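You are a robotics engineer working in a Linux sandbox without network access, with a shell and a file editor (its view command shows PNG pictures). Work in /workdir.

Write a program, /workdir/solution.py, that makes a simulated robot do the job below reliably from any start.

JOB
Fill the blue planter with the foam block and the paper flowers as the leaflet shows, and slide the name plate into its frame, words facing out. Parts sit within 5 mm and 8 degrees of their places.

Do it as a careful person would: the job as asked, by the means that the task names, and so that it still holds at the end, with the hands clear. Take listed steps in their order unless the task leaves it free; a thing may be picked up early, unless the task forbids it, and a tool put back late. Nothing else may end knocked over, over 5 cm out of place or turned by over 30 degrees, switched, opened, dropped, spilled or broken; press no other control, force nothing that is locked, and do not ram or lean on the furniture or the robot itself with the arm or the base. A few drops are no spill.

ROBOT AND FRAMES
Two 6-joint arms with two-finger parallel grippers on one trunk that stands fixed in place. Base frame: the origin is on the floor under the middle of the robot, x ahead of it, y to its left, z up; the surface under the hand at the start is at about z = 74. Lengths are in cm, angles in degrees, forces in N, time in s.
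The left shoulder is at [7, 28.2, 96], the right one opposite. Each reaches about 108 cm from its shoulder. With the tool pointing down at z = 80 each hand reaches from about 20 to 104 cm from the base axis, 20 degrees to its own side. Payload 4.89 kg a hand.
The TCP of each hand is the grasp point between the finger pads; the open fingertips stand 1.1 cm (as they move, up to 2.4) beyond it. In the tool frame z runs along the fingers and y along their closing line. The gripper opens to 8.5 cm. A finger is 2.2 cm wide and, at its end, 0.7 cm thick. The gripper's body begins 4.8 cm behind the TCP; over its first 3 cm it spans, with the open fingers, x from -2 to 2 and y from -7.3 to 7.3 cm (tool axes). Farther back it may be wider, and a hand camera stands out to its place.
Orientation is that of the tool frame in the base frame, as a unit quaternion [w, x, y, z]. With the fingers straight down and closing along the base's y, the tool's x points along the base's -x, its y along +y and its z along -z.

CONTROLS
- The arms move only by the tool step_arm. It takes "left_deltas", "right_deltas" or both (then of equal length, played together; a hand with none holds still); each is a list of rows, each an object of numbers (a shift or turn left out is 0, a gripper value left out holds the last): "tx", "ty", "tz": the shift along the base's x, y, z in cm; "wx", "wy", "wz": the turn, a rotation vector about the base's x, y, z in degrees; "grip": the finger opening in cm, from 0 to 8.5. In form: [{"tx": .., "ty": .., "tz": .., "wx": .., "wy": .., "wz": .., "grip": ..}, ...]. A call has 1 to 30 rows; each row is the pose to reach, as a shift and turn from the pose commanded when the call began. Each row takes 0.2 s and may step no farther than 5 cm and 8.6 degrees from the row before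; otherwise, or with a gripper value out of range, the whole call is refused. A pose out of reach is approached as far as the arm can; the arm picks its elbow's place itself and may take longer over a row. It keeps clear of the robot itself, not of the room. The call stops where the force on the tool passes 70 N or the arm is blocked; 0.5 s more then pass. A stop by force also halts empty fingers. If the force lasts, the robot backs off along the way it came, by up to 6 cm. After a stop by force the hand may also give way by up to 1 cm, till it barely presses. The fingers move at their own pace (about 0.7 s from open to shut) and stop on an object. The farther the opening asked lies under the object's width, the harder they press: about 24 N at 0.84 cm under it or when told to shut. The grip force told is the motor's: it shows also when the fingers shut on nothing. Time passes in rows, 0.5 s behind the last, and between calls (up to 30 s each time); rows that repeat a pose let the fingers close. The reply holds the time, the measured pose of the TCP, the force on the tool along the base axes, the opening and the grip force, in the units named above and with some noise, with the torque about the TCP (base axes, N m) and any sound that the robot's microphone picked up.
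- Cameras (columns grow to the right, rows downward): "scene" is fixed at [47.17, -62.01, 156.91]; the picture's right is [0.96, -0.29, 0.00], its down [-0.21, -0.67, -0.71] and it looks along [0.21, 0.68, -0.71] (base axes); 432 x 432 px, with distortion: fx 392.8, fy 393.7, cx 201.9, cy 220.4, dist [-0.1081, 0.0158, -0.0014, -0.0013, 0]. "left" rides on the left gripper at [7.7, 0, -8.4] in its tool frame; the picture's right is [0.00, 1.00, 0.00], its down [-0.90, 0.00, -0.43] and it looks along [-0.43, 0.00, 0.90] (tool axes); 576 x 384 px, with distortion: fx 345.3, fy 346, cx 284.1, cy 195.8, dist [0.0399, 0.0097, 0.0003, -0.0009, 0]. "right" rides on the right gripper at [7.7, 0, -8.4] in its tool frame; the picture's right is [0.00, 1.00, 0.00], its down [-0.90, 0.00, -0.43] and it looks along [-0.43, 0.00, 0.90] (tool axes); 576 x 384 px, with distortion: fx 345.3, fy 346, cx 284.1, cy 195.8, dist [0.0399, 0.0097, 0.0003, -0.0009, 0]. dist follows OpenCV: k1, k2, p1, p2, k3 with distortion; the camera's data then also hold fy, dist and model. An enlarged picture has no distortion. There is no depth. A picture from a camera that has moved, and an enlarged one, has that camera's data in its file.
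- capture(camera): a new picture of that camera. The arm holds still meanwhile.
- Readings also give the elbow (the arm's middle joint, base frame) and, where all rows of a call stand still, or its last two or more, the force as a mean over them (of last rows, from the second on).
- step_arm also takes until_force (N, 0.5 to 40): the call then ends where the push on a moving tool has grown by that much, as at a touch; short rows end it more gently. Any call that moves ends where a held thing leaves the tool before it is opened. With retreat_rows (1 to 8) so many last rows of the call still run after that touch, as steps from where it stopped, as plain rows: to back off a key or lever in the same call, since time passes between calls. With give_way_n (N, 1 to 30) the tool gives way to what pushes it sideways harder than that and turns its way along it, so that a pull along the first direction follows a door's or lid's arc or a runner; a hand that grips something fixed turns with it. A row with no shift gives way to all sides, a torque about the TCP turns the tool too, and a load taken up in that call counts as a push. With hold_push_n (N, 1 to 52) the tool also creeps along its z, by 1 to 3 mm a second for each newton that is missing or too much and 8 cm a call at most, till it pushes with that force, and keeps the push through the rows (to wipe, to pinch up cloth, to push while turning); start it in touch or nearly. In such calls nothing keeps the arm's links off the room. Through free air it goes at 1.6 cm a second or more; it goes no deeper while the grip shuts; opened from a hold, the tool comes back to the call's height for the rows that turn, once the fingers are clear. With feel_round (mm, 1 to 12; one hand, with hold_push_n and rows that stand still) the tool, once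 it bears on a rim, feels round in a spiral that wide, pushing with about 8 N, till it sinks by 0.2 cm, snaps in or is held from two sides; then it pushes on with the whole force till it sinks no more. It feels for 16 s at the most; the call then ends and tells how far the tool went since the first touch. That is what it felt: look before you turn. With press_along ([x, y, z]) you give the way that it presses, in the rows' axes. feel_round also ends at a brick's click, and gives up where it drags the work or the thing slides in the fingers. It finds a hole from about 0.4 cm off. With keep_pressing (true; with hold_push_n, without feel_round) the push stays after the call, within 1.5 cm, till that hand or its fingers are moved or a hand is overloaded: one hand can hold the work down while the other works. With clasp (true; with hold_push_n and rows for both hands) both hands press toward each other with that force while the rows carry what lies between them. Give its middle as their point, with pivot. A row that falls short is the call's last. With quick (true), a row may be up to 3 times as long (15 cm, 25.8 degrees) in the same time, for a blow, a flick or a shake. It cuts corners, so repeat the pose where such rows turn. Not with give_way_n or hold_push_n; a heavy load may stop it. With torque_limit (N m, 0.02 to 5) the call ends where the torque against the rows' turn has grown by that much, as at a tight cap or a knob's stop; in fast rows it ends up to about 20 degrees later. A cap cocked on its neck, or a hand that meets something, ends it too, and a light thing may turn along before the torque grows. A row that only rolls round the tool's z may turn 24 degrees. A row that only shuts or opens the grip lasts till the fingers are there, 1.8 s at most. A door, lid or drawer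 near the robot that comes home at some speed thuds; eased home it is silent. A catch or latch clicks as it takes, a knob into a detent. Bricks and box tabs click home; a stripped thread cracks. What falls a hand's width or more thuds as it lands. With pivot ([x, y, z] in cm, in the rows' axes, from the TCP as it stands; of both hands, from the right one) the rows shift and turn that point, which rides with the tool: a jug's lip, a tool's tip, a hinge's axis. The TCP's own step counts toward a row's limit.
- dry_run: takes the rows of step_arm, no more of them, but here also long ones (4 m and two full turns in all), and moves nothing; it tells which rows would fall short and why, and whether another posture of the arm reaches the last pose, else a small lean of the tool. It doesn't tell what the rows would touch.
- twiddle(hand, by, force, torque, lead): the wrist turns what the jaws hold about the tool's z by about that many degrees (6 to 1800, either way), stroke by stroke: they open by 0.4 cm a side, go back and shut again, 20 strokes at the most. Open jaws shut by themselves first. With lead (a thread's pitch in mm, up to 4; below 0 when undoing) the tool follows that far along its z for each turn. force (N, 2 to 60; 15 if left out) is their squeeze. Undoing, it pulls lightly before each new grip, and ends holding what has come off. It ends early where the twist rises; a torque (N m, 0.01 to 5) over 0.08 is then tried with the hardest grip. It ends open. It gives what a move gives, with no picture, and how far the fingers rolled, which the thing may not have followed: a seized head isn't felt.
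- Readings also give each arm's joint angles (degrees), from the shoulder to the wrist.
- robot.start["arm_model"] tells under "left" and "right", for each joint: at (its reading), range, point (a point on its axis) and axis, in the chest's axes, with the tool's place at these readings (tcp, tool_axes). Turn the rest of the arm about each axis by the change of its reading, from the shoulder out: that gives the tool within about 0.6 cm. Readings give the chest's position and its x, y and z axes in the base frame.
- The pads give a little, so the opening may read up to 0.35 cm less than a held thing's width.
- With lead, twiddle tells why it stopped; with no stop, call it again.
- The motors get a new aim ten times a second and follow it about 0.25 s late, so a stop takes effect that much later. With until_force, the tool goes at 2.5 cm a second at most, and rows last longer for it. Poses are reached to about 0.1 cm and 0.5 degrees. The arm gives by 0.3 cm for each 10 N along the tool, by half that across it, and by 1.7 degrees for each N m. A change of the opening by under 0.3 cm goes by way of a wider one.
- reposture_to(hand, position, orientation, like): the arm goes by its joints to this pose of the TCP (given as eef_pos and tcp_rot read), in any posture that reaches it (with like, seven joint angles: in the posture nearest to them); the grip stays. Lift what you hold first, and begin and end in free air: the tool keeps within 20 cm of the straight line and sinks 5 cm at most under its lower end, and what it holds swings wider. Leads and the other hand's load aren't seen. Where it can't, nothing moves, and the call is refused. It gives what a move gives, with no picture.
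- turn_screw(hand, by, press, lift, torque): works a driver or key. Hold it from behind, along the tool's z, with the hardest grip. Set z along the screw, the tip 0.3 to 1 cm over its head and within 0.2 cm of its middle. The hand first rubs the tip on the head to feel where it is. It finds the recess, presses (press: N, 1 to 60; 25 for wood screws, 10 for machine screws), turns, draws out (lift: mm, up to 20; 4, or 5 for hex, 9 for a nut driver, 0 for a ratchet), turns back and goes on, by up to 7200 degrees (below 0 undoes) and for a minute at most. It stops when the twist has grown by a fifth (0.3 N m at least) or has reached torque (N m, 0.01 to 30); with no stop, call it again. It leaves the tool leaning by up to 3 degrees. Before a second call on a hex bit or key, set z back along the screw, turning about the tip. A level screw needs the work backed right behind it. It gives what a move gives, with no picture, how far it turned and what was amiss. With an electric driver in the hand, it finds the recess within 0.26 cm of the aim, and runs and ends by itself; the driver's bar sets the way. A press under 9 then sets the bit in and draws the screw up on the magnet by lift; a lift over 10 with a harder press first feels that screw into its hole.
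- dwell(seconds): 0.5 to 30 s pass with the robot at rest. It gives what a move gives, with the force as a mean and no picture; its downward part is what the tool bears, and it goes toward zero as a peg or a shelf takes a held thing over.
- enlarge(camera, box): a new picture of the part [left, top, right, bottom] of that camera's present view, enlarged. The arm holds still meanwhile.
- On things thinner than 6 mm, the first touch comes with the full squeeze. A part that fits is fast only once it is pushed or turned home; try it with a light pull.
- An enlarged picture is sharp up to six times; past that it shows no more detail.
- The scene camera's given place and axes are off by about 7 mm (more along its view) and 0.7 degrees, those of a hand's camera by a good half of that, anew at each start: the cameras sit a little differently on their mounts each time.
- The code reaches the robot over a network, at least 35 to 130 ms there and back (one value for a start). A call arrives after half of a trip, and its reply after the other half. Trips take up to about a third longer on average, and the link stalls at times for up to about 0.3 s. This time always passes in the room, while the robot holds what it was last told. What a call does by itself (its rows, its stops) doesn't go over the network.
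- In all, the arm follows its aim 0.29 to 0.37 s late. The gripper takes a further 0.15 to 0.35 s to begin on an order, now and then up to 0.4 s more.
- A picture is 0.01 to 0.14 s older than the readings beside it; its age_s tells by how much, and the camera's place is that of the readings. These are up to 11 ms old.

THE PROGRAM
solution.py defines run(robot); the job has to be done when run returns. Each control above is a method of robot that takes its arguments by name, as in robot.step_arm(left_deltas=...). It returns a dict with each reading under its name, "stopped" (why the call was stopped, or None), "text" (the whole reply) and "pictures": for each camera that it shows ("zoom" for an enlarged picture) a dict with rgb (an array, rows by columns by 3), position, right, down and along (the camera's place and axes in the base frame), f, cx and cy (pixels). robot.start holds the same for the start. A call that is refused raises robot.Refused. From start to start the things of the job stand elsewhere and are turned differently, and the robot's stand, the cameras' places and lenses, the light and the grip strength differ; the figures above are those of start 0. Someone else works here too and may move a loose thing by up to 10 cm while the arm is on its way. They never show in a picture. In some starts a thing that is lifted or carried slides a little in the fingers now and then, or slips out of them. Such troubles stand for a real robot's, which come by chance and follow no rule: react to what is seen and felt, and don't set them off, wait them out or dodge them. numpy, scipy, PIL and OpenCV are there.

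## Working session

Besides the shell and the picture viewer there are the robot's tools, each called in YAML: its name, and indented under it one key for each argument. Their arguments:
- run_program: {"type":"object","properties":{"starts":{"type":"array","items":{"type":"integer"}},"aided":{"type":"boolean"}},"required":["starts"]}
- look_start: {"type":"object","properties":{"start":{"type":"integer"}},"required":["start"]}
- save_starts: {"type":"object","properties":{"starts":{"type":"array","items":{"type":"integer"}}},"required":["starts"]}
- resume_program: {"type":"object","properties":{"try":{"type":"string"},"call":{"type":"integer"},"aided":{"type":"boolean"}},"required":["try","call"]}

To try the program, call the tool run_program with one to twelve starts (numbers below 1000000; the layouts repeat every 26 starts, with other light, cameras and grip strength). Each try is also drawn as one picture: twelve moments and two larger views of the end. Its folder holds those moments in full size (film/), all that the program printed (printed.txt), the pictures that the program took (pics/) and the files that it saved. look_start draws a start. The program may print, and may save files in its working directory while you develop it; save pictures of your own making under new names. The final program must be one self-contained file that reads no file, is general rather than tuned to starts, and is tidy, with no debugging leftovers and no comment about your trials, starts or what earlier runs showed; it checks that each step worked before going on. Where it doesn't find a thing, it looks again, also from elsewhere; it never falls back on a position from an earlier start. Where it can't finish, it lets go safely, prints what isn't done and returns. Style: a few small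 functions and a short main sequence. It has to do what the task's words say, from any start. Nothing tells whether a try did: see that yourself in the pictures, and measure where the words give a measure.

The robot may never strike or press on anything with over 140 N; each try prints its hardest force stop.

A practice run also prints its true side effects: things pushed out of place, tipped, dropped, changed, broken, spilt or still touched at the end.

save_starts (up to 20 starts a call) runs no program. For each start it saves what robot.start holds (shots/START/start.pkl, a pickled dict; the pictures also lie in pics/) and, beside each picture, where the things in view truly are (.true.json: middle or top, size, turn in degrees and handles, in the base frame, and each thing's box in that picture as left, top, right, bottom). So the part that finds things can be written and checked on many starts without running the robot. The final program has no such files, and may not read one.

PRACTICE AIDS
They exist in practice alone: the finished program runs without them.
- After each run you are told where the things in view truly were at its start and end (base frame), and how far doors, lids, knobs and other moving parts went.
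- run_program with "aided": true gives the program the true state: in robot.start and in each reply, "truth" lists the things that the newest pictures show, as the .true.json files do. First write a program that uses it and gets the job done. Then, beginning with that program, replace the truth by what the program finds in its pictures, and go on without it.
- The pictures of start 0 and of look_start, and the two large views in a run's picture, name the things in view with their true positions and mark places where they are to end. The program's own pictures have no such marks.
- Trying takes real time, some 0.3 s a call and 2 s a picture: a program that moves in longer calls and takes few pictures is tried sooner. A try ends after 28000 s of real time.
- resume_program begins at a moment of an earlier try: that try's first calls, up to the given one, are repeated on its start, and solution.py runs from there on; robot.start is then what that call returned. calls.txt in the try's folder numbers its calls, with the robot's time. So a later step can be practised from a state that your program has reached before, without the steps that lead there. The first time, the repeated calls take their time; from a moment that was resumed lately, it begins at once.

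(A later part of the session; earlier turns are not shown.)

```bash
cd /workdir; cat dev/src/80_handling.py dev/src/90_steps.py
```

```text
# ---------------------------------------------------------------- picking up and putting down

APPROACH, LEAST_ROOM = 8.0, 0.42


@dataclass
class Grasps:
    """Ways to take a part at one place."""
    poses: np.ndarray       # of the tool, in the part's frame
    costs: np.ndarray
    widths: tuple           # the least and the most that the fingers may find there
    opening: float


@dataclass
class Move:
    """How a part is to be taken and where it is to be let go."""
    cost: float
    hand: str
    part: object
    start: np.ndarray       # the part's pose, or one that looks the same
    goal: np.ndarray
    grasp: np.ndarray
    widths: tuple
    opening: float


def hand_costs(rig, hand, poses, opening, obstacles, slack=0):
    """How awkward it is for the hand to come straight in to each of the poses."""
    other = rig.balls(OTHER[hand], parking(OTHER[hand]))
    room = np.where(arm_balls(hand, shift(APPROACH * Z) @ poses)[1], 3.0, -9.0)
    for back in (0, 1.5, 3.5, APPROACH):
        fit_so_far = room >= LEAST_ROOM
        more = rig.room(hand, poses[fit_so_far] @ shift(-back * Z), opening, obstacles, other, slack=slack)
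        room[fit_so_far] = np.minimum(room[fit_so_far], more)
    across = np.maximum(-SIDE[hand] * at(poses)[..., 1], 0)
    cost = 1.5 * np.maximum(1.5 - room, 0) + 0.04 * across + 0.002 * abs(wrist_roll(hand, poses))
    return np.where(room >= LEAST_ROOM, cost, np.inf)


def plan_move(rig, part, starts, grasps, goals, start_costs=0, goal_costs=0, slack=0):
    """The best move of the part to one of the goals, or None. The goals may differ from grasp to grasp."""
    obstacles, moves = rig.obstacles([part]), []
    goals = np.broadcast_to(goals, (len(goals), *grasps.poses.shape))
    for hand in SIDE:
        begin = hand_costs(rig, hand, starts[:, None] @ grasps.poses, grasps.opening, obstacles, slack)
        usable = np.isfinite(begin.min(0))
        if usable.any():
            poses, ends = grasps.poses[usable], goals[:, usable]
            begin = begin[:, usable] + np.reshape(start_costs, (-1, 1))
            end = hand_costs(rig, hand, ends @ poses, grasps.opening, obstacles) + np.reshape(goal_costs, (-1, 1))
            total = begin.min(0) + end.min(0) + grasps.costs[usable]
            best = total.argmin()
            moves.append(Move(total[best], hand, part, starts[begin[:, best].argmin()],
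                              ends[end[:, best].argmin(), best], poses[best], grasps.widths, grasps.opening))
    return min((move for move in moves if move.cost < np.inf), key=lambda move: move.cost, default=None)


def plan_box(rig, box, goal, depth):
    """The move of a box that is gripped from above, so deep and as near its middle as can be."""
    width, offsets = box.size[1], np.repeat([0, -0.15, 0.15, -0.3, 0.3], 2) * box.size[0]
    poses = frame(np.outer(offsets, X) + Z * (finger_reach(width) - depth), -Z, X) @ spin(Z, [0, 180] * 5)
    for spare in (1.7, 0.9):
        grasps = Grasps(poses, 0.5 * abs(offsets), (width, width), min(width + spare, WIDE_OPEN))
        if move := plan_move(rig, box, box.pose[None], grasps, goal[None, None]):
            return move
    raise Trouble(f"the {box} cannot be reached")


def flower_grasps(flower, handle, spare):
    """The grasps at this handle, with the fingers so much wider open than need be."""
    places, radii = np.array(flower.species.girth)[:, 1:]
    own, opening = moved(inverse(flower.pose), flower.balls()), handle.widths[1] + spare
    poses, costs = [], []
    for slant, depth, roll in product(handle.slants, handle.depths, handle.rolls):
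        cos, sin = np.cos(np.radians(slant)), np.sin(np.radians(slant))
        place = handle.place or np.min(places - (1.35 + radii * abs(cos)) / sin)
        way = -(cos * Z + sin * X)
        pose = frame(place * Z + (depth - finger_reach(opening)) * way, way, -Z) @ spin(Z, roll)
        body = moved(pose, gripper_balls(opening)[-7:])[:, None]
        clear = np.min(length(own[:, :3] - body[..., :3]) - own[:, 3] - body[..., 3]) > 0
        if clear and (handle.place or depth + 0.6 * abs(cos) > 0.2):
            poses.append(pose)
            costs.append(-4 * depth - 0.5 * place)
    return Grasps(np.array(poses), np.array(costs), handle.widths, opening)


def spun(flower):
    """Poses that look the same as the flower's, and how far their x axes are turned from the top."""
    sides = np.arange(-180, 180, 10)
    return frame(at(flower.pose), axis(flower.pose, 2), Z + 0.01 * X) @ spin(Z, sides), abs(sides)


def plan_flower(rig, flower, grasps, goals, goal_costs, slack=0):
    starts, sides = spun(flower)
    return plan_move(rig, flower, starts, grasps, goals, 0.02 * sides, goal_costs, slack)


def pick_up(rig, move, free=None):
    """Takes the part; with free, its pose is first corrected in these ways by a look from close by."""
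    hand, part = move.hand, move.part
    note("pick", part, hand, round(move.cost, 2), "tool z", axis(move.start @ move.grasp, 2), "grasp", at(move.grasp), axis(move.grasp, 2))
    part.pose = move.start
    rig.park(OTHER[hand])
    rig.grip(hand, move.opening)
    rig.go(hand, part.pose @ move.grasp @ shift(-APPROACH * Z))
    if free is not None:
        seen = measure(part, [rig.picture(hand, part.balls()[:, :3])], free)
        if not (seen and sits_at(part.pose, move.start, 1.5, 8)):
            raise Trouble(f"the {part} is not seen where it was")
    grasp = part.pose @ move.grasp
    rig.slide(hand, grasp @ shift(-APPROACH * Z))
    rig.slide(hand, grasp @ shift(-Z), 0.5, until_force=4)
    if not rig.slide(hand, grasp, 0.2, until_force=4):
        rig.slide(hand, shift(0.2 * Z) @ rig.aim[hand])
    if length(at(grasp) - at(rig.pose(hand))) < 0.5:
        rig.grip(hand, 0)
        note("gap", rig.gap(hand), at(rig.pose(hand)) - at(grasp))
        if max(move.widths[0] - 0.5, 0.1) < rig.gap(hand) < move.widths[1] + 0.4:
            rig.held[hand], rig.move = part, move
            part.pose = rig.pose(hand) @ inverse(move.grasp)
            rig.slide(hand, shift(APPROACH * Z) @ rig.aim[hand], 0.6)
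            return
    let_go(rig, hand, move.opening)
    raise Trouble(f"the fingers did not get the {part}")


def let_go(rig, hand, opening):
    rig.grip(hand, opening)
    rig.slide(hand, rig.aim[hand] @ shift(-APPROACH * Z), 0.6)


def bring(rig, hand, pose):
    """Carries the held part to this pose."""
    rig.go(hand, pose @ rig.hold(hand))


def set_down(rig, move):
    """Lowers the held part to the move's goal, or until it stands on something, and lets go."""
    bring(rig, move.hand, shift(APPROACH * Z) @ move.goal)
    goal = move.goal @ rig.hold(move.hand)
    if rig.slide(move.hand, shift(Z) @ goal, 0.5, until_force=4):
        rig.slide(move.hand, goal, 0.2, until_force=4)
    let_go(rig, move.hand, move.opening)


def ease_through(rig, hand, stops, force, near_enough):
    """Leads the held part slowly through these poses; backs out and tells so if it meets a force."""
    hold, start = rig.hold(hand), rig.aim[hand]
    stops = [start, *(stops @ hold)]
    poses = np.concatenate([[*line(a, b, 0.3), b] for a, b in zip(stops[:-1], stops[1:])])
    done = rig.follow(hand, poses, until_force=force)
    note("ease", done, len(poses), at(rig.pose(hand)) - at(stops[-1]), rig.reading[f"{hand}_wrist_force"])
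    if done or length(at(rig.pose(hand)) - at(stops[-1])) < near_enough:
        return True
    rig.slide(hand, shift(Z * (at(start) - at(rig.aim[hand]))[2]) @ rig.aim[hand], 0.4)
    return False
# ---------------------------------------------------------------- the steps of the job

@dataclass(frozen=True)
class Fitting:
    """How a box goes into the planter; everything is in the planter's frame."""
    home: np.ndarray
    waiting: tuple      # the shift from home at which the other hand looks at it
    marks: np.ndarray   # points of the box that this hand should see
    view: tuple         # from how far to the side and how high, in degrees
    way_in: list        # for the leading bottom corner: shift along x and y, height over the rim, tilts

    def stops(self, box):
        corner, steps = box.size * [0.5, 0.5, -1], np.array(self.way_in, float)
        places = steps[:, :3] + (at(self.home) + corner) * [1, 1, 0]
        return shift(places) @ turn(np.c_[steps[:, 3:], np.zeros(len(steps))]) @ shift(-corner)


# On its way in, each box dips one corner first and then feels for two walls in turn.
PLATE_FITTING = Fitting(
    PLATE_HOME, (0, -3, 7), grid([-3.5, 3.5], [-0.15], [-4.4, -2.3]).reshape(-1, 3), (25, 28),
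    [(-0.45, -0.3, 0.7, 0, 0), (-0.45, -0.3, -0.3, 0, 0), (-0.45, 0.15, -0.3, 0, 0), (-0.45, 0.13, -0.9, 0, 4.3),
     (0.27, 0.13, -0.9, 0, 4.3), (0.23, 0.12, -1.0, 0, 0), (0.23, 0.1, -2.6, 0, 0)])
FOAM_FITTING = Fitting(
    FOAM_HOME, (0, -8, 9), HOLES, (50, 45),
    [(-0.45, -0.4, 0.7, -8, 2.2), (-0.45, -0.4, -0.4, -8, 2.2), (0.32, -0.4, -0.4, -8, 2.2), (0.25, -0.4, -0.4, -8, 0),
     (0.25, 0.25, -0.4, -8, 0), (0.24, 0.17, -0.5, 0, 0), (0.24, 0.17, -2.1, 0, 0)])
RIM = grid([-11, 11], [-3.2, 3.2], [0]).reshape(-1, 3)
ROUNDS, SPARE_MOVES, DROP = 12, 5, 0.2


def follow_planter(rig, guide, pictures):
    """Measures the planter again by a guide: its own rim, or the holes of the foam in it.

    Tells whether the pictures showed it about where it was; if not, it is searched for.
    """
    scene, seen = rig.scene, replace(guide)
    found = (measure(seen, pictures, UPRIGHT if guide is scene.foam else ON_TABLE)
             and sits_at(seen.pose, guide.pose, 1.0, 4))
    motion = seen.pose @ inverse(guide.pose)
    if not found:
        pictures = overview(rig, next(hand for hand in SIDE if hand not in rig.held), 0 * Z)
        motion = find_planter(Votes(pictures, rig.table), pictures, scene) @ inverse(scene.planter.pose)
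    for part in [scene.planter, *scene.contents()]:
        if part not in rig.held.values():
            part.pose = motion @ part.pose
    return found


def free_places(rig, flower):
    """Other poses in which the flower could lie, and their costs; best where both hands can take it for planting."""
    scene = rig.scene
    obstacles = cKDTree(np.vstack([scene.points([flower]), scene.bouquet(), scene.edge]))
    rest = frame(STEM_RADIUS * Z, heading(np.arange(0, 360, 20), flower.species.slope), Z)
    poses = (shift(scene.ground[::37])[:, None] @ rest).reshape(-1, 4, 4)
    balls = moved(inverse(flower.pose), flower.balls())[::2]
    centres = carry(poses, balls[:, :3])
    room = np.minimum(obstacles.query(centres, distance_upper_bound=6)[0] - balls[:, 3], 4).min(1)
    costs = 0.05 * length(at(poses) - at(scene.planter.pose) + 12 * X) - room
    costs[(room < 0.8) | (length(at(poses) - at(flower.pose)) < 3)] = np.inf
    best = np.argsort(costs)[:900]
    grasp = flower_grasps(flower, replace(FOR_PLANTING, slants=[59], depths=[0]), 1.4).poses[0]
    easier, harder = np.sort([hand_costs(rig, hand, poses[best] @ grasp, 2, obstacles) for hand in SIDE], 0)
    costs = costs[best] + easier + np.minimum(harder, 6)
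    order = np.argsort(costs)[np.r_[0:90:3, 90:900:30]]
    return poses[best[order]], costs[order]


def lay_aside(rig, flowers):
    """Lays one of the flowers, or else one close to them, on a free part of the table, if it can."""
    crowd = cKDTree(np.vstack([flower.skin() for flower in flowers]))
    near = [f for f in rig.scene.loose if f not in flowers and crowd.query(f.skin())[0].min() < 2.5]
    for slack, flower in product((0, 0.7), sorted(flowers + near, key=lambda f: is_covered(rig.scene, f))):
        places, costs = free_places(rig, flower)
        goals = shift(DROP * Z) @ places[:, None]
        for spare, handle in product((1.4, 0.7), flower.species.handles):
            if move := plan_flower(rig, flower, flower_grasps(flower, handle, spare), goals, costs, slack):
                pick_up(rig, move, SIDEWAYS if handle is STEM else UNTURNED)
                set_down(rig, move)
                flower.pose = shift(-DROP * Z) @ move.goal
                return True
    return False


def is_covered(scene, flower):
    """Whether another flower lies on this one."""
    own = flower.balls()
    for other in (other.balls() for other in scene.loose if other is not flower):
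        offsets = other[:, None, :3] - own[:, :3]
        touching = length(offsets) < other[:, None, 3] + own[:, 3] + 0.3
        if touching.any() and unit(offsets[touching].sum(0))[2] > 0.4:
            return True
    return False


def lies_on_a_box(rig, flower):
    scene = rig.scene
    margins = ((scene.planter, 0.8 if scene.faces_away() else -0.3), (scene.foam, -0.3))
    outlines = [Box(box.name, box.size + 2 * margin * (X + Y), box.pose) for box, margin in margins]
    return any(length(outline.outside(flower.skin())[:, :2]).min() == 0 for outline in outlines)


def will_be_hemmed_in(rig, flower):
    """Whether the flower's stem will be out of reach once the planter is full."""
    obstacles = cKDTree(np.vstack([rig.scene.clutter, rig.scene.bouquet()]))
    grasps = flower_grasps(flower, STEM, 0.7)
    poses = spun(flower)[0][:, None] @ grasps.poses
    return all(hand_costs(rig, hand, poses, grasps.opening, obstacles).min() == np.inf for hand in SIDE)


def clear_away(rig, test):
    """Lays aside the flowers that the test holds for, and tells whether none of them is left."""
    for _ in PLAN:
        flowers = [flower for flower in rig.scene.loose if test(rig, flower)]
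        if not (flowers and lay_aside(rig, flowers)):
            break
    return not flowers


def turn_planter(rig):
    """Turns the planter round, so that its front can be reached."""
    planter = rig.scene.planter
    move = plan_box(rig, planter, planter.pose @ spin(Z, 180), 2.2)
    pick_up(rig, move, ON_TABLE)
    set_down(rig, move)


def fit_box(rig, box, fitting):
    """Puts the plate or the foam into the planter. The other hand watches how it is held."""
    planter, stops = rig.scene.planter, fitting.stops(box)
    move = plan_box(rig, box, planter.pose @ stops[-1], 1.3)
    pick_up(rig, move, ON_TABLE if box is rig.scene.foam else None)
    hand = move.hand
    for side, height in fitting.view + np.array([(0, 0), (15, 10), (-15, 0), (30, 0), (0, 20)]):
        bring(rig, hand, planter.pose @ shift(fitting.waiting) @ fitting.home)
        marks, rim = carry(box.pose, fitting.marks), carry(planter.pose, RIM)
        ways = heading(azimuth(-axis(planter.pose, 1)) + np.array([-side, side]), height)
        watcher = rig.face(np.vstack([marks, rim[::2]]), ways, 30, [planter], clear_of=planter.pose @ stops[-1] @ rig.hold(hand))
        from_above = rig.picture(hand)
        if not (follow_planter(rig, planter, [rig.picture(watcher, rim), from_above])
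                and measure(box, [rig.picture(watcher, marks), from_above], BETWEEN_PADS)):
            continue
        rig.slide(hand, planter.pose @ shift(2 * Z) @ stops[0] @ rig.hold(hand))
        rig.slide(hand, planter.pose @ stops[0] @ rig.hold(hand), 0.5)
        if ease_through(rig, hand, planter.pose @ stops[1:], 6, 0.8):
            break
    else:
        raise Trouble(f"the {box} does not go in")
    let_go(rig, hand, move.opening)
    box.pose = planter.pose @ fitting.home
    pictures = [rig.picture(watcher, carry(planter.pose, RIM)), rig.picture(hand)]
    follow_planter(rig, planter, pictures)
    pictures.append(rig.look(carry(box.pose, fitting.marks), ways, without=[box]))
    seen = measure(box, pictures, LOOSE if box is rig.scene.foam else BETWEEN_PADS)
    if not (seen and sits_at(box.pose, planter.pose @ fitting.home)):
        raise Trouble(f"the {box} is not seen to sit in its place")


def fit_plate(rig):
    scene = rig.scene
    near_side = either_way(scene.plate.pose, lambda pose: axis(pose, 1)[0])
    if not any(see_plate(rig, pose) for pose in (near_side, near_side @ spin(Z, 180), scene.planter.pose @ PLATE_HOME)):
        raise Trouble("the name plate is not to be seen")
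    if not scene.plate_is_home():
        fit_box(rig, scene.plate, PLATE_FITTING)


def plan_planting(rig, flower, index):
    sides = np.arange(-120, 121, 10)
    for spare in (1.4, 0.7):
        grasps = flower_grasps(flower, FOR_PLANTING, spare)
        lowest = carry(grasps.poses, gripper_balls(grasps.opening)[:13, :3])[..., 2].min(1)
        lifts = np.maximum(HOLE_DEPTH + 0.5 - lowest, 0.3)
        goals = rig.scene.home(index) @ spin(Z, sides)[:, None] @ shift(np.outer(lifts, Z))
        if move := plan_flower(rig, flower, grasps, goals, 0.03 * abs(sides)):
            return move


def plant(rig, move, index):
    """Sticks the flower into its hole. The other hand watches the stem from the side."""
    scene, hand, flower = rig.scene, move.hand, move.part
    end = inverse(scene.home(index)) @ move.goal
    above = shift(Z * (HOLE_DEPTH + 0.6 - at(end)[2])) @ end
    pick_up(rig, move, SIDEWAYS)
    for side, height in ((90, 32), (60, 40), (75, 24), (50, 30), (90, 45)):
        rig.go(hand, shift(Z) @ scene.home(index) @ end @ move.grasp @ shift(-APPROACH * Z))
        hole = at(scene.home(index)) + HOLE_DEPTH * Z
        targets = np.vstack([hole, flower.point(np.array([0, 1.5, flower.species.head[0]]))])
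        ways = heading(azimuth(axis(flower.pose, 0)) + np.array([-side, side]), height)
        watcher = rig.face(targets, ways, 28, [scene.foam], clear_of=scene.home(index) @ end @ rig.hold(hand))
        pictures = [rig.picture(watcher, targets), rig.picture(hand, targets[:2])]
        if not (follow_planter(rig, scene.foam, [*pictures, rig.picture(watcher)]) and measure(flower, pictures, ANY_WAY)):
            continue
        rig.slide(hand, scene.home(index) @ shift(Z) @ above @ rig.hold(hand), 0.7)
        rig.slide(hand, scene.home(index) @ above @ rig.hold(hand), 0.4)
        if ease_through(rig, hand, scene.home(index) @ end[None], 3, 0.25):
            break
    else:
        raise Trouble(f"the {flower} does not go in")
    let_go(rig, hand, move.opening)
    flower.pose = scene.home(index)
    if not scene.stands_in(flower, index, front_views(rig)):
        raise Trouble(f"the {flower} does not stand in its hole")
    scene.loose.remove(flower)
    scene.planted[index] = flower


def plant_all(rig, species):
    scene, spare_moves = rig.scene, SPARE_MOVES
    while holes := [i for i, (kind, _, _) in enumerate(PLAN) if kind is species and i not in scene.planted]:
        pairs = [(flower, i) for i in holes for flower in scene.loose if flower.colour == PLAN[i][1]]
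        pairs = [pair for pair in pairs if not is_covered(scene, pair[0])] or pairs
        if not pairs:
            raise Trouble(f"a {PLAN[holes[0]][1]} {species.name} is not to be seen")
        for flower, index in pairs:
            if move := plan_planting(rig, flower, index):
                plant(rig, move, index)
                break
        else:
            spare_moves -= 1
            if spare_moves < 0 or not lay_aside(rig, [flower for flower, _ in pairs]):
                raise Trouble(f"the {flower} cannot be reached")


def work(rig):
    """Does the steps that are still open, in the leaflet's order."""
    scene = rig.scene
    if not (clear_away(rig, lies_on_a_box) or scene.foam_is_home()):
        raise Trouble("a flower that lies in the way cannot be reached")
    if scene.faces_away():
        turn_planter(rig)
    clear_away(rig, will_be_hemmed_in)
    if not scene.plate_is_home():
        fit_plate(rig)
    if not scene.foam_is_home():
        fit_box(rig, scene.foam, FOAM_FITTING)
        clear_away(rig, will_be_hemmed_in)
    plant_all(rig, TULIP)
    plant_all(rig, DAISY)


def withdraw(rig):
    """Puts back what a hand still holds, and takes both hands out of the way."""
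    with suppress(Trouble):
        if rig.held:
            set_down(rig, replace(rig.move, goal=rig.move.start))
    for hand in list(rig.held):
        with suppress(Trouble):
            rig.slide(hand, shift(-30 * Z) @ rig.aim[hand], 0.5, until_force=4)
        let_go(rig, hand, rig.move.opening)
    for hand in 3 * list(SIDE):
        try:
            rig.park(hand, alone=True)
        except Trouble:
            rig.slide(hand, shift(3 * Z) @ rig.aim[hand], 0.5, until_force=8)


def run(robot):
    rig = Rig(robot)
    for hand in SIDE:
        rig.slide(hand, frame([*at(rig.pose(hand))[:2], HIGH], -Z, -X))
    for number in range(ROUNDS):
        try:
            withdraw(rig)
            expected = undone(rig.scene)
            survey(rig, number)
            note("undone", undone(rig.scene))
            if not undone(rig.scene):
                break
            if len(undone(rig.scene)) > len(expected):
                raise Trouble("a step that was done seems to be undone")
            work(rig)
        except (Trouble, robot.Refused) as trouble:
            note("TROUBLE", trouble)
            print(f"Looking again, because {trouble}.")
    withdraw(rig)
    print(f"Not done: {', '.join(undone(rig.scene))}." if undone(rig.scene) else "The planter is filled.")
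```

```bash
cd /workdir; cat dev/rec.py; cat dev/off.py; cat dev/ed.py; cat dev/stubs.sh; cat tmp/cache.py; cat tmp/b7.py tmp/b8.py; ls dev runs
```

```text
import pickle, time
LOG = []
def note(*a):
    with np.printoptions(precision=2, suppress=True, linewidth=200):
        LOG.append(f"[{STATE['n']}] " + " ".join(str(x) for x in a))
    open("log.txt", "w").write("\n".join(LOG) + "\n")
STATE = {"n": 0, "t0": time.time()}
class Recorder:
    def __init__(self, robot):
        self.robot, self.start, self.Refused, self.calls = robot, robot.start, robot.Refused, []
        pickle.dump(robot.start, open("start.pkl", "wb"))
    def __getattr__(self, name):
        def call(**k):
            if STATE["n"] >= 1000: raise SystemError("dev budget used up")
            r = getattr(self.robot, name)(**k)
            STATE["n"] += 1
            c = dict(r); c["pictures"] = {n: {a: b for a, b in p.items() if a != "rgb"} for n, p in r.get("pictures", {}).items()}
            self.calls.append((name, k, c))
            extra = [l for l in r["text"].split("\n") if not l.startswith(("left_", "right_", "chest", "time")) and "joints allow" not in l]
            if name == "step_arm" and (r["stopped"] or extra): note("  robot:", r["stopped"], str(extra)[:300])
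            return r
        return call
_run = run
def run(robot):
    STATE["t0"] = time.time(); rec = Recorder(robot); t = time.process_time()
    try:
        _run(rec)
    finally:
        note("cpu", round(time.process_time() - t), "robot time", rec.calls[-1][2].get("time"))
        pickle.dump(rec.calls, open("calls.pkl", "wb"))
import sys,glob; sys.path.insert(0,'/workdir/dev')
for f in sorted(glob.glob('/workdir/dev/src/*.py')): exec(compile(open(f).read(),f,'exec'))
from util import *
from mont import mont
import time
def load(run,cams=None,files=None):
    cams=cams or {h:Camera() for h in SIDE}; P=[]
    for f in files or sorted(glob.glob(f'{run}/pics/*.png')):
        h=f[:-4].split('_')[-1]
        if h not in SIDE or '/000_' in f: continue
        d=pic(f); T=frame(d['position'],d['along'],d['right'])@inverse(CAMERA); b=gripper_balls(8.5); b[:,:3]=carry(T,b[:,:3])
        p=Picture(d,cams[h],b); p.hand=h; p.name=f; P.append(p)
    for h in SIDE:
        if cams[h].gains is None: cams[h].balance([p for p in P if p.hand==h])
    return P,cams
PAL=np.array([(0,0,0),(90,90,90),(255,255,170),(255,255,255),(40,90,140),(0,170,0),(255,120,0),(200,130,255),(0,0,255),(0,130,255),(0,255,255),(200,0,140)],'u1')
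def note(*a): print(*a)
def recorded(run):
    C=pickle.load(open(run+'/calls.pkl','rb')); files=[f for f in sorted(glob.glob(run+'/pics/*.png'),key=lambda f:int(f.split('/')[-1].split('_')[0])) if '/000_' not in f]; it=iter(files)
    for n,k,r in C:
        for p in r['pictures'].values(): p['file']=next(it)
    return C
def rgb(p):
    if 'rgb' not in p: p['rgb']=np.ascontiguousarray(cv2.imread(p['file'])[...,::-1])
    return p
class End(Exception): pass
class Replay:
    Refused=ValueError
    def __init__(s,run,stop=None): s.start=pickle.load(open(run+'/start.pkl','rb')); s.C=recorded(run); s.n=0; s.stop=stop or len(s.C)
    def __getattr__(s,name):
        def call(**k):
            if s.n>=s.stop: raise End()
            n,k0,r=s.C[s.n]; s.n+=1
            if n!=name: raise End(f'diverged at {s.n}')
            for p in r['pictures'].values(): rgb(p)
            if 'left_eef_pos' in r: s.last=r
            return r
        return call
def replay(run,stop=None):
    """runs the try's own program on its recorded replies; gives its globals and the frames where it ended"""
    import traceback
    src=open(run+'/solution.py').read(); src=src[:src.index('import pickle, time\nLOG')]; G={'note':lambda *a:0,'pickle':type('P',(),{'dump':staticmethod(lambda *a:0)}),'open':lambda *a:0,'__name__':'__main__'}
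    exec(compile(src,'sol','exec'),G)
    try: G['run'](Replay(run,stop)); return G,{}
    except Exception as e:
        fr={f.f_code.co_name:f.f_locals for f,_ in traceback.walk_tb(e.__traceback__)}; print('ended:',repr(e),list(fr)); return G,fr
def pictures(run,cams,a=0,b=None):
    st=pickle.load(open(run+'/start.pkl','rb')); P=[]
    for i,(n,k,r) in enumerate(recorded(run),1):
        if 'left_eef_pos' in r: st=r
        if r['pictures'] and i>=a and (b is None or i<=b):
            h=k['camera']; A=Arms(type('R',(),{'start':st})); p=Picture(rgb(list(r['pictures'].values())[0]),cams[h],A.balls(h)[:len(gripper_balls(0))]); p.hand=h; p.n=i; P.append(p)
    return P
def surveyed(run):
    cams={h:Camera() for h in SIDE}; n=nviews(run); P=pictures(run,cams,0,80)[:n+6]
    for h in SIDE: cams[h].balance([p for p in P[:n] if p.hand==h])
    foam=find_foam(Votes(P[:n],74.),P,5.2); foam,cn,rms=calibrate(list(cams.values()),P,foam)
    return cams,P,Scene(P,at(foam)[2]-5.2)

DEBUG=True
def old_surveyed(st):
    P,cams=load(f'runs/008_start{st}')
    foam=find_foam(Votes(P,74.),P,5.2); foam,cn,rms=calibrate(list(cams.values()),P,foam)
    print('foam z',at(foam)[2],rms); return cams,P,Scene(P,at(foam)[2]-5.2)
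def judge(S,T):
    out=[]
    for t in T:
        if 'crepe' in t['name']:
            c=np.array(t['centre']); sp=TULIP if 'tulip' in t['name'] else DAISY
            fs=[f for f in S.flowers() if f.species is sp and f.colour==t['name'].split()[0]]
            if not fs: out.append(t['name']+' MISSING'); continue
            d=min(length(f.point(9 if sp is TULIP else 3.65)-c) for f in fs); out.append(f"{t['name'][0]}{sp.name[0]} {d:.2f}")
    return out
def measures(run,stop=None):
    """replays a try and keeps the arguments of its measure calls"""
    src=open(run+'/solution.py').read(); src=src[:src.index('import pickle, time\nLOG')]
    import types,copy; M=types.ModuleType('sol'); sys.modules['sol']=M; G=M.__dict__; G.update(note=lambda *a:0,print=lambda *a:0)
    exec(compile(src,'sol','exec'),G); R=Replay(run,stop); out=[]; m=G['measure']
    def spy(part,pictures,free,*a,**k):
        e=dict(n=R.n,name=str(part),pose=part.pose.copy(),pictures=list(pictures),free=free,part=copy.copy(part),tool={h:G['Arms'].pose(type('A',(),{'reading':R.last}),h) for h in SIDE}); r=m(part,pictures,free,*a,**k); e.update(ok=r,after=part.pose.copy()); out.append(e); return r
    G['measure']=spy
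    try: G['run'](R)
    except End as e: print('ended',R.n,e)
    return out
def state(run,stop):
    """replays a try with its own program up to a call; gives its module's globals and the rig"""
    import types,traceback; src=open(run+'/solution.py').read(); src=src[:src.index('import pickle, time\nLOG')]
    M=types.ModuleType('sol'); sys.modules['sol']=M; G=M.__dict__; G.update(note=lambda *a:0,print=lambda *a:0)
    exec(compile(src,'sol','exec'),G); R=Replay(run,stop)
    try: G['run'](R)
    except End as e:
        fr={f.f_code.co_name:f.f_locals for f,_ in traceback.walk_tb(e.__traceback__)}; return G,fr['run']['rig'],fr
def port(S):
    """a scene of another module as one of this module"""
    T=Scene.__new__(Scene); T.__dict__.update(S.__dict__)
    fl=lambda f:Flower(TULIP if f.species.name=='tulip' else DAISY,f.colour,f.pose)
    for k in ('planter','foam','block','plate'): b=getattr(S,k); setattr(T,k,Box(b.name,b.size,b.pose))
    T.loose=[fl(f) for f in S.loose]; T.planted={i:fl(f) for i,f in S.planted.items()}; return T
def nviews(run):
    k=int(run.split('/')[-1][:3]); return 12 if k<16 else 14 if k<18 else 16
def sub(f,a,b):
    f='/workdir/dev/src/'+f.replace('.py','')+'.py'; s=open(f).read(); assert s.count(a)>=1,(f,a); open(f,'w').write(s.replace(a,b))
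def cut(f,a,b,new):
    f='/workdir/dev/src/'+f.replace('.py','')+'.py'; s=open(f).read(); i=s.index(a); j=s.index(b,i) if b else len(s); open(f,'w').write(s[:i]+new+s[j:])
cd /workdir; (timeout 550 python3 dev/stub.py $1 > tmp/o1.txt 2>&1 & timeout 550 python3 dev/stub.py $2 > tmp/o2.txt 2>&1; wait); cat tmp/o1.txt tmp/o2.txt | grep -v "foam z" | awk '/^==/{printf "%s ",$2; next} /^   [a-z]/{printf "%s%s/%s/%s ", substr($1,1,2),substr($2,1,1),substr($3,1,1),$NF; next}/^calls/{print; next}{printf "%s ",$0}' | cut -c1-300
exec(open('/workdir/dev/off.py').read()); exec(open('/workdir/dev/top.py').read())
note=lambda *a:0
from multiprocessing import Pool
def f(a):
    run=sorted(glob.glob(f'runs/0[12][0-9]_start{a}'))[-1]
    if os.path.exists(run+'/calls.pkl'): S=surveyed(run)[2]
    else:
        files=sorted(glob.glob(run+'/pics/*.png'),key=lambda f:int(f.split('/')[-1].split('_')[0])); files=[f for f in files if '/000_' not in f]
        P,cams=load(run,files=files[:18]); foam=find_foam(Votes(P[:12],74.),P,5.2); foam,cn,rms=calibrate(list(cams.values()),P,foam); S=Scene(P,at(foam)[2]-5.2)
    dz=74-S.table
    for p in [S.planter,S.foam,S.block,S.plate,*S.loose]: p.pose=shift(dz*Z)@p.pose
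    S.clutter=S.clutter+dz*Z; S.ground=S.ground+dz*Z; S.edge=S.edge+dz*Z; S.table=74.
    pickle.dump(S,open(f'tmp/scene_{a}.pkl','wb'))
    im=topview(S); cv2.putText(im,a+f' n={len(S.loose)}',(10,580),0,1.2,(255,255,255),2); return im
with Pool(2) as p: ims=p.map(f,sys.argv[1:],1)
mont(ims,4,w=1800)
exec(open('/workdir/dev/off.py').read())
np.set_printoptions(precision=2,suppress=True,linewidth=220)
note=lambda *a:0
run='runs/018_start149'
cams,P,S=surveyed(run)
Q=pictures(run,cams,357,400); print(len(Q))
def confirmed(guesses, pictures):
    found = []
    for flower in guesses:
        g=flower.pose.copy(); l0=likeness(flower,pictures)
        flower.pose,ag = fit(flower.pose, flower_marks(flower), pictures, ANY_WAY)
        if flower.species is DAISY:
            flower.colour = petal_colour(flower, pictures)
            if length(flower.point(3.65)-[71.6,-22.5,77.4])<5: print('guess',at(g),axis(g,2),round(l0,2),'fit',at(flower.pose),axis(flower.pose,2),len(ag),flower.colour,round(likeness(flower,pictures),2))
        found.append((likeness(flower, pictures), flower))
    return [flower for score, flower in sorted(found, key=lambda pair: -pair[0]) if score > 0.3]
S.planter.pose=S.planter.pose@spin(Z,180)
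S2=Scene(Q,S.table,None); print([str(f) for f in S2.loose],list(S2.planted))
pickle.dump((Q,S2),open('tmp/q149.pkl','wb'))
exec(open('/workdir/dev/off.py').read())
np.set_printoptions(precision=2,suppress=True,linewidth=220)
Q,S=pickle.load(open('tmp/q149.pkl','rb'))
flower=Flower(DAISY,'pink',frame([72.96,-21.95,80.59],np.array([-0.39,-0.16,-0.91]),X))
names=list(LABEL)
for p in Q:
    sl=angle(p.eye-flower.point(6.5),axis(flower.pose,2))
    f=lambda pts:''.join(names[l][0] if names[l]!='pink' else 'k' for l in p.label_at(pts))
    print(p.n,round(sl),f(flower.point(np.arange(0.4,5.4,0.3))),f(carry(flower.pose, 0.55 * heading(np.arange(0, 360, 60)) + 5.5 * Z)),f(flower.point(np.r_[-1.0, -0.7, 7.5, 8.0])))
dev:
base.py
base2.py
build.sh
cal0.py
calls.py
col.py
col2.py
daisies.py
dry.py
ed.py
g.py
m.py
mont.py
off.py
p1.py
p2.py
p3.py
p4.py
p5.py
p6.py
p7.py
rec.py
rect.py
show.py
src
src_v1
stub.py
stubs.sh
surveys.py
t_arm.py
top.py
util.py

runs:
003_start17
004_start0
005_start0
006_start0
007_start0
008_start0
008_start1
008_start10
008_start12
008_start13
008_start14
008_start17
008_start19
008_start2
008_start5
008_start6
008_start9
009_start22
010_start0
010_start1
010_start2
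011_start15
011_start21
011_start22
011_start25
012_start0
012_start5
012_start7
013_start0
013_start7
014_start26
014_start29
014_start32
014_start39
015_start64
015_start66
015_start69
015_start71
015_start72
015_start73
015_start74
015_start75
015_start76
015_start77
016_start100
016_start101
016_start103
016_start80
016_start83
016_start88
016_start90
016_start92
017_start105
017_start108
017_start112
017_start113
017_start115
017_start116
017_start119
017_start120
017_start122
017_start127
018_start130
018_start133
018_start136
018_start137
018_start142
018_start143
018_start147
018_start148
018_start149
018_start150
018_start151
018_start154
```

```bash
cd /workdir; python3 tmp/b8.py; cat dev/daisies.py; cat dev/stub.py; cat runs/018_start149/log.txt | cut -c1-200 | tail -60
```

```text
361 119 uuuuuuuuuuuuuuuuu uuuuuu uuuu
363 121 uuuuuuuuuuuuuuuuu uuuuuu uuuu
365 130 gggggggguuuuuuuug ouugok ttko
367 148 ggggggggggggggggg ogkggo ttkk
370 152 uuuuuuuuuuuuuuuuu uuuuuu uuuu
373 143 uuuuuuuuuuuuuuuuu uuuuuu uuuu
375 143 uuuuuuuuuuuuuuuuu uuuuuu uuuu
377 131 uuuuuuuuuuuuooooo oookoo uukk
380 117 uuuuuuuuuuuuuuuuu uuuuuu uuot
382 120 ggggggggggggggggg gtogoo ppko
384 132 uuuuuuuuuuuuuuuuu uuuuuu uuuu
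386 154 uuuuuuuuuuuuuuuuu uuuuuu uuuu
389 159 ggggggggggggggggg gkogoo ttok
392 154 uuuuuuuuuuuuuuuuu uuuuuu uuuu
394 150 ggggggggggggggggg oookgo ttkk
396 132 ggggggggggggggggg ooooto ttkk
398 137 uuuuuuuuuuuuuuuuu uuuuuu uuuu
400 139 uuuuuuuuuuuuuuuuu uuuuuu uuuu
exec(open('/workdir/dev/off.py').read())
import re,json
from multiprocessing import Pool
def note(*a): pass
_conf=confirmed; ALL=[]
def ring(d,pictures):
    r = carry(d.pose, 1.4 * heading(np.arange(0, 360, 10)) + 6.1 * Z); L=np.array([p.label_at(r) for p in pictures]); n=max(np.count_nonzero(L),1)
    return [round(np.isin(L,[LABEL[c] for c in cs]).sum()/n,2).item() for cs in (['pink'],['green','yellow'],['blue'],['wood'])]
def confirmed(guesses,pictures):
    guesses=list(guesses); r=_conf(guesses,pictures); ALL.extend((likeness(f,pictures),f,ring(f,pictures)) for f in guesses if f.species is DAISY); return r
def f(run):
    out=[]; ALL.clear(); cams,P,S=surveyed(run)
    marks=[int(m) for m in re.findall(r'^\[(\d+)\] scene',open(run+'/log.txt').read(),re.M)][:5]
    for k,n in enumerate(marks):
        t=time.process_time()
        try:
          if k:
            ALL.clear(); Q=[q for q in pictures(run,cams,max(n-60,0),n)]; full=[i for i,q in enumerate(Q) if q.rgb.shape[0]==384]; S=Scene(Q[full[-nviews(run)]:],S.table,S)
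        except Trouble as e: out.append(f'{run[5:]} {n} TROUBLE {e}'); continue
        if len(S.planted)==7: continue
        seen=[]; txt=[]
        for s,d,r in sorted(ALL,key=lambda x:-x[0]):
            if s>0.2 and d.colour and all(length(d.point(3)-e.point(3))>1 for e in seen):
                seen.append(d); txt.append(f"{'*' if d in S.loose else ''}{str(d.colour)[0]}{d.point(3.65).round(0).astype(int).tolist()} {s:.2f}".replace(', ',','))
        out.append(f'{run[5:]} {n} n={len(S.flowers())} pl={len(S.planted)} '+' | '.join(txt))
    return out
with Pool(2) as p:
    for o in p.imap(f,sys.argv[1:]): print('\n'.join(o),flush=True)
exec(open('/workdir/dev/off.py').read())
import sys,traceback
class Stub:
    Refused=ValueError
    rig=None
    def __init__(s):
        s.carried=[]
        s.T={h:parking(h) for h in SIDE}; s.g={h:8.5 for h in SIDE}; s.n=0; s.rows=0; s.width=0; s.start=s.read()
    def read(s):
        r={'stopped':None}
        for h in SIDE:
            r[h+'_eef_pos']=at(s.T[h]).copy(); r[h+'_tcp_rot']=np.roll(Rotation.from_matrix(s.T[h][:3,:3]).as_quat(),1); r[h+'_finger_gap']=s.g[h]; r[h+'_wrist_force']=[0,0,0]
        return r
    def step_arm(s,**k):
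        s.n+=1
        for h in SIDE:
            rows=k.get(h+'_deltas')
            if not rows: continue
            assert len(rows)<=30; s.rows+=len(rows)
            prev=T0=s.T[h]
            for r in rows:
                v=np.array([r.get(q,0.) for q in ROW_KEYS]); T=turn(v[3:])@T0; T[:3,3]=at(T0)+v[:3]
                d,w=difference(prev,T); assert length(d)<=5 and length(w)<=8.6,(d,w); prev=T
                if 'grip' in r: s.g[h]=r['grip'] or s.width
            s.T[h]=prev
            if s.rig and h in s.rig.held:
                rel=inverse(T0)@s.rig.held[h].pose; c=carry(inverse(s.rig.held[h].pose),s.rig.held[h].balls()[:,:3]).mean(0)[None]; G=s.rig.scene.ground
                for r in rows:
                    v=np.array([r.get(q,0.) for q in ROW_KEYS]); T=turn(v[3:])@T0; T[:3,3]=at(T0)+v[:3]; p=carry(T@rel,c)[0]
                    s.carried.append((min(p[0]-G[:,0].min(),G[:,1].max()-p[1])+1.5,p[2]-74))
        return s.read()
def scene_of(a):
    f=f'/workdir/tmp/scene_{a}.pkl'
    if os.path.exists(f): return pickle.load(open(f,'rb'))
    st=int(a.strip('n')); S=(surveyed(glob.glob(f'runs/*_start{st}')[0] if 0 else f'runs/011_start{st}') if a[0]=='n' else old_surveyed(st))[2]
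    dz=74-S.table
    for p in [S.planter,S.foam,S.block,S.plate,*S.loose]: p.pose=shift(dz*Z)@p.pose
    S.clutter=S.clutter+dz*Z; S.ground=S.ground+dz*Z; S.edge=S.edge+dz*Z; S.table=74.
    pickle.dump(S,open(f,'wb')); return S

Rig.picture=lambda *a:None
_pick=pick_up
def pick_up(rig,move,*a): rig.robot.width=move.widths[1]; return _pick(rig,move,*a)
def note(*a):
    if a[0] in ('pick',): print('  ',*a[1:4],a[5],'s',round((a[7]+2.3*a[8])[2],1))
if __name__=='__main__':
  for a in sys.argv[1:]:
    t0=time.time(); R=Stub(); rig=Rig(R); rig.scene=scene_of(a); rig.table=74.
    for f in rig.scene.loose: f.species=TULIP if f.species.name=='tulip' else DAISY; f.settle(74.)
    print('==',a); R.rig=rig; Scene.stands_in=lambda *a:True; measure=lambda *a:True
    try: work(rig); print('undone',undone(rig.scene))
    except Trouble as e: print('TROUBLE',e,[f.name for f in traceback.extract_tb(e.__traceback__)])
    print('calls',R.n,'rows',R.rows,'cpu',round(time.time()-t0),'carried',len(R.carried),'off',sum(e<0 for e,z in R.carried),'near edge',sum(e<4 for e,z in R.carried),'high',sum(z>25 for e,z in R.carried))
[666] measure pink daisy 4 moved [ 0.    0.   -0.9   4.04 -1.05  0.04] at [ 82.13 -11.83  75.85]
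[666] measure white daisy 124 moved [ 0.   -0.    0.01 -0.34 -2.08  0.  ] at [ 81.39 -17.17  76.76]
[666] scene 74.03 planter [ 83.42 -12.    78.55] -97.8 foam [ 83.42 -12.    79.95] [0, 1, 2, 3, 4, 6]
[666] loose
[670] measure plate 139 moved [-0.02  0.1  -0.04  0.    0.   -0.15] at [ 79.95 -11.5   79.71]
[670] undone ['pink daisy']
[670] TROUBLE a pink daisy is not to be seen
[714] best planter 378
[714] measure red tulip 61 moved [ 0.    0.    0.04  1.37 -1.16 -0.  ] at [85.81 -4.14 76.79]
[714] measure yellow tulip 71 moved [ 0.    0.    0.03  1.09 -1.4   0.  ] at [85.08 -9.49 76.78]
[714] measure purple tulip 85 moved [-0.    0.    0.07  1.23  0.69  0.  ] at [ 84.35 -14.84  76.82]
[714] measure orange tulip 102 moved [ 0.   -0.    0.06 -1.37 -0.4   0.  ] at [ 83.62 -20.19  76.81]
[714] measure white daisy 123 moved [ 0.    0.    0.07  0.3  -1.11 -0.  ] at [82.87 -6.47 76.82]
[714] measure pink daisy 0 moved [ 0. -0.  0.  0.  0.  0.] at [ 82.14 -11.82  76.75]
[714] measure white daisy 128 moved [ 0.   -0.    0.06 -0.17 -1.64 -0.  ] at [ 81.41 -17.17  76.81]
[714] scene 74.03 planter [ 83.43 -11.99  78.55] -97.8 foam [ 83.43 -11.99  79.95] [0, 1, 2, 3, 4, 6]
[714] loose
[718] measure plate 138 moved [-0.01  0.07 -0.02  0.    0.   -0.14] at [ 79.92 -11.5   79.73]
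[718] undone ['pink daisy']
[718] TROUBLE a pink daisy is not to be seen
[762] best planter 391
[762] measure red tulip 56 moved [ 0.    0.    0.08  1.45 -1.05  0.  ] at [85.84 -4.16 76.83]
[762] measure yellow tulip 66 moved [ 0.    0.   -0.02  1.15 -1.43  0.  ] at [85.09 -9.51 76.73]
[762] measure purple tulip 88 moved [-0.    0.    0.02  1.24  0.59  0.  ] at [ 84.34 -14.86  76.77]
[762] measure orange tulip 91 moved [ 0.   -0.    0.01 -1.31 -0.46  0.  ] at [ 83.59 -20.2   76.76]
[762] measure white daisy 135 moved [ 0.    0.    0.05  0.5  -0.79  0.  ] at [82.89 -6.47 76.8 ]
[762] measure pink daisy 0 moved [-0. -0.  0.  0.  0.  0.] at [ 82.14 -11.82  76.75]
[762] measure white daisy 103 moved [-0.    0.    0.02 -0.35 -2.16  0.  ] at [ 81.39 -17.17  76.77]
[762] scene 74.03 planter [ 83.43 -12.    78.55] -98.0 foam [ 83.43 -12.    79.95] [0, 1, 2, 3, 4, 6]
[762] loose
[766] measure plate 134 moved [-0.04  0.07 -0.02  0.    0.   -0.11] at [ 79.92 -11.47  79.73]
[766] undone ['pink daisy']
[766] TROUBLE a pink daisy is not to be seen
[810] best planter 409
[810] measure red tulip 63 moved [ 0.    0.    0.09  1.43 -1.15  0.  ] at [85.82 -4.16 76.84]
[810] measure yellow tulip 65 moved [ 0.    0.    0.05  1.1  -1.41  0.  ] at [85.09 -9.51 76.8 ]
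[810] measure purple tulip 66 moved [-0.    0.    0.04  1.14  0.52  0.  ] at [ 84.35 -14.86  76.79]
[810] measure orange tulip 89 moved [ 0.   -0.    0.03 -1.34 -0.46  0.  ] at [ 83.61 -20.2   76.78]
[810] measure white daisy 109 moved [ 0.    0.    0.06  0.5  -1.02  0.  ] at [82.88 -6.48 76.81]
[810] measure pink daisy 3 moved [ 0.    0.    0.47  1.92 -2.74  0.  ] at [ 82.14 -11.83  77.22]
[810] measure white daisy 126 moved [-0.    0.    0.05 -0.43 -1.94 -0.  ] at [ 81.41 -17.18  76.8 ]
[810] scene 74.03 planter [ 83.43 -12.    78.55] -97.8 foam [ 83.43 -12.    79.95] [0, 1, 2, 3, 4, 6]
[810] loose
[814] measure plate 140 moved [-0.01  0.07 -0.02  0.    0.   -0.1 ] at [ 79.93 -11.52  79.73]
[814] undone ['pink daisy']
[814] TROUBLE a pink daisy is not to be seen
[858] best planter 354
[858] measure red tulip 66 moved [ 0.    0.    0.04  1.5  -1.17 -0.  ] at [85.82 -4.17 76.79]
[858] measure yellow tulip 71 moved [ 0.    0.    0.01  1.17 -1.42  0.  ] at [85.09 -9.52 76.76]
[858] measure purple tulip 78 moved [-0.    0.    0.04  1.28  0.63  0.  ] at [ 84.35 -14.87  76.79]
[858] measure orange tulip 98 moved [ 0.   -0.    0.03 -1.28 -0.39 -0.  ] at [ 83.61 -20.22  76.78]
[858] measure white daisy 162 moved [-0.   -0.    0.07  0.67 -0.98 -0.  ] at [82.88 -6.49 76.82]
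[858] measure pink daisy 0 moved [ 0.  0.  0.  0.  0. -0.] at [ 82.14 -11.84  76.75]
[858] measure white daisy 134 moved [-0.    0.    0.04  0.11 -1.8   0.  ] at [ 81.4  -17.19  76.79]
[858] scene 74.03 planter [ 83.43 -12.02  78.55] -97.9 foam [ 83.43 -12.02  79.95] [0, 1, 2, 3, 4, 6]
[858] loose
[862] measure plate 140 moved [-0.06  0.08 -0.03  0.    0.   -0.18] at [ 79.94 -11.48  79.72]
[862] undone ['pink daisy']
[862] TROUBLE a pink daisy is not to be seen
[865] cpu 232 robot time 2636.5
```

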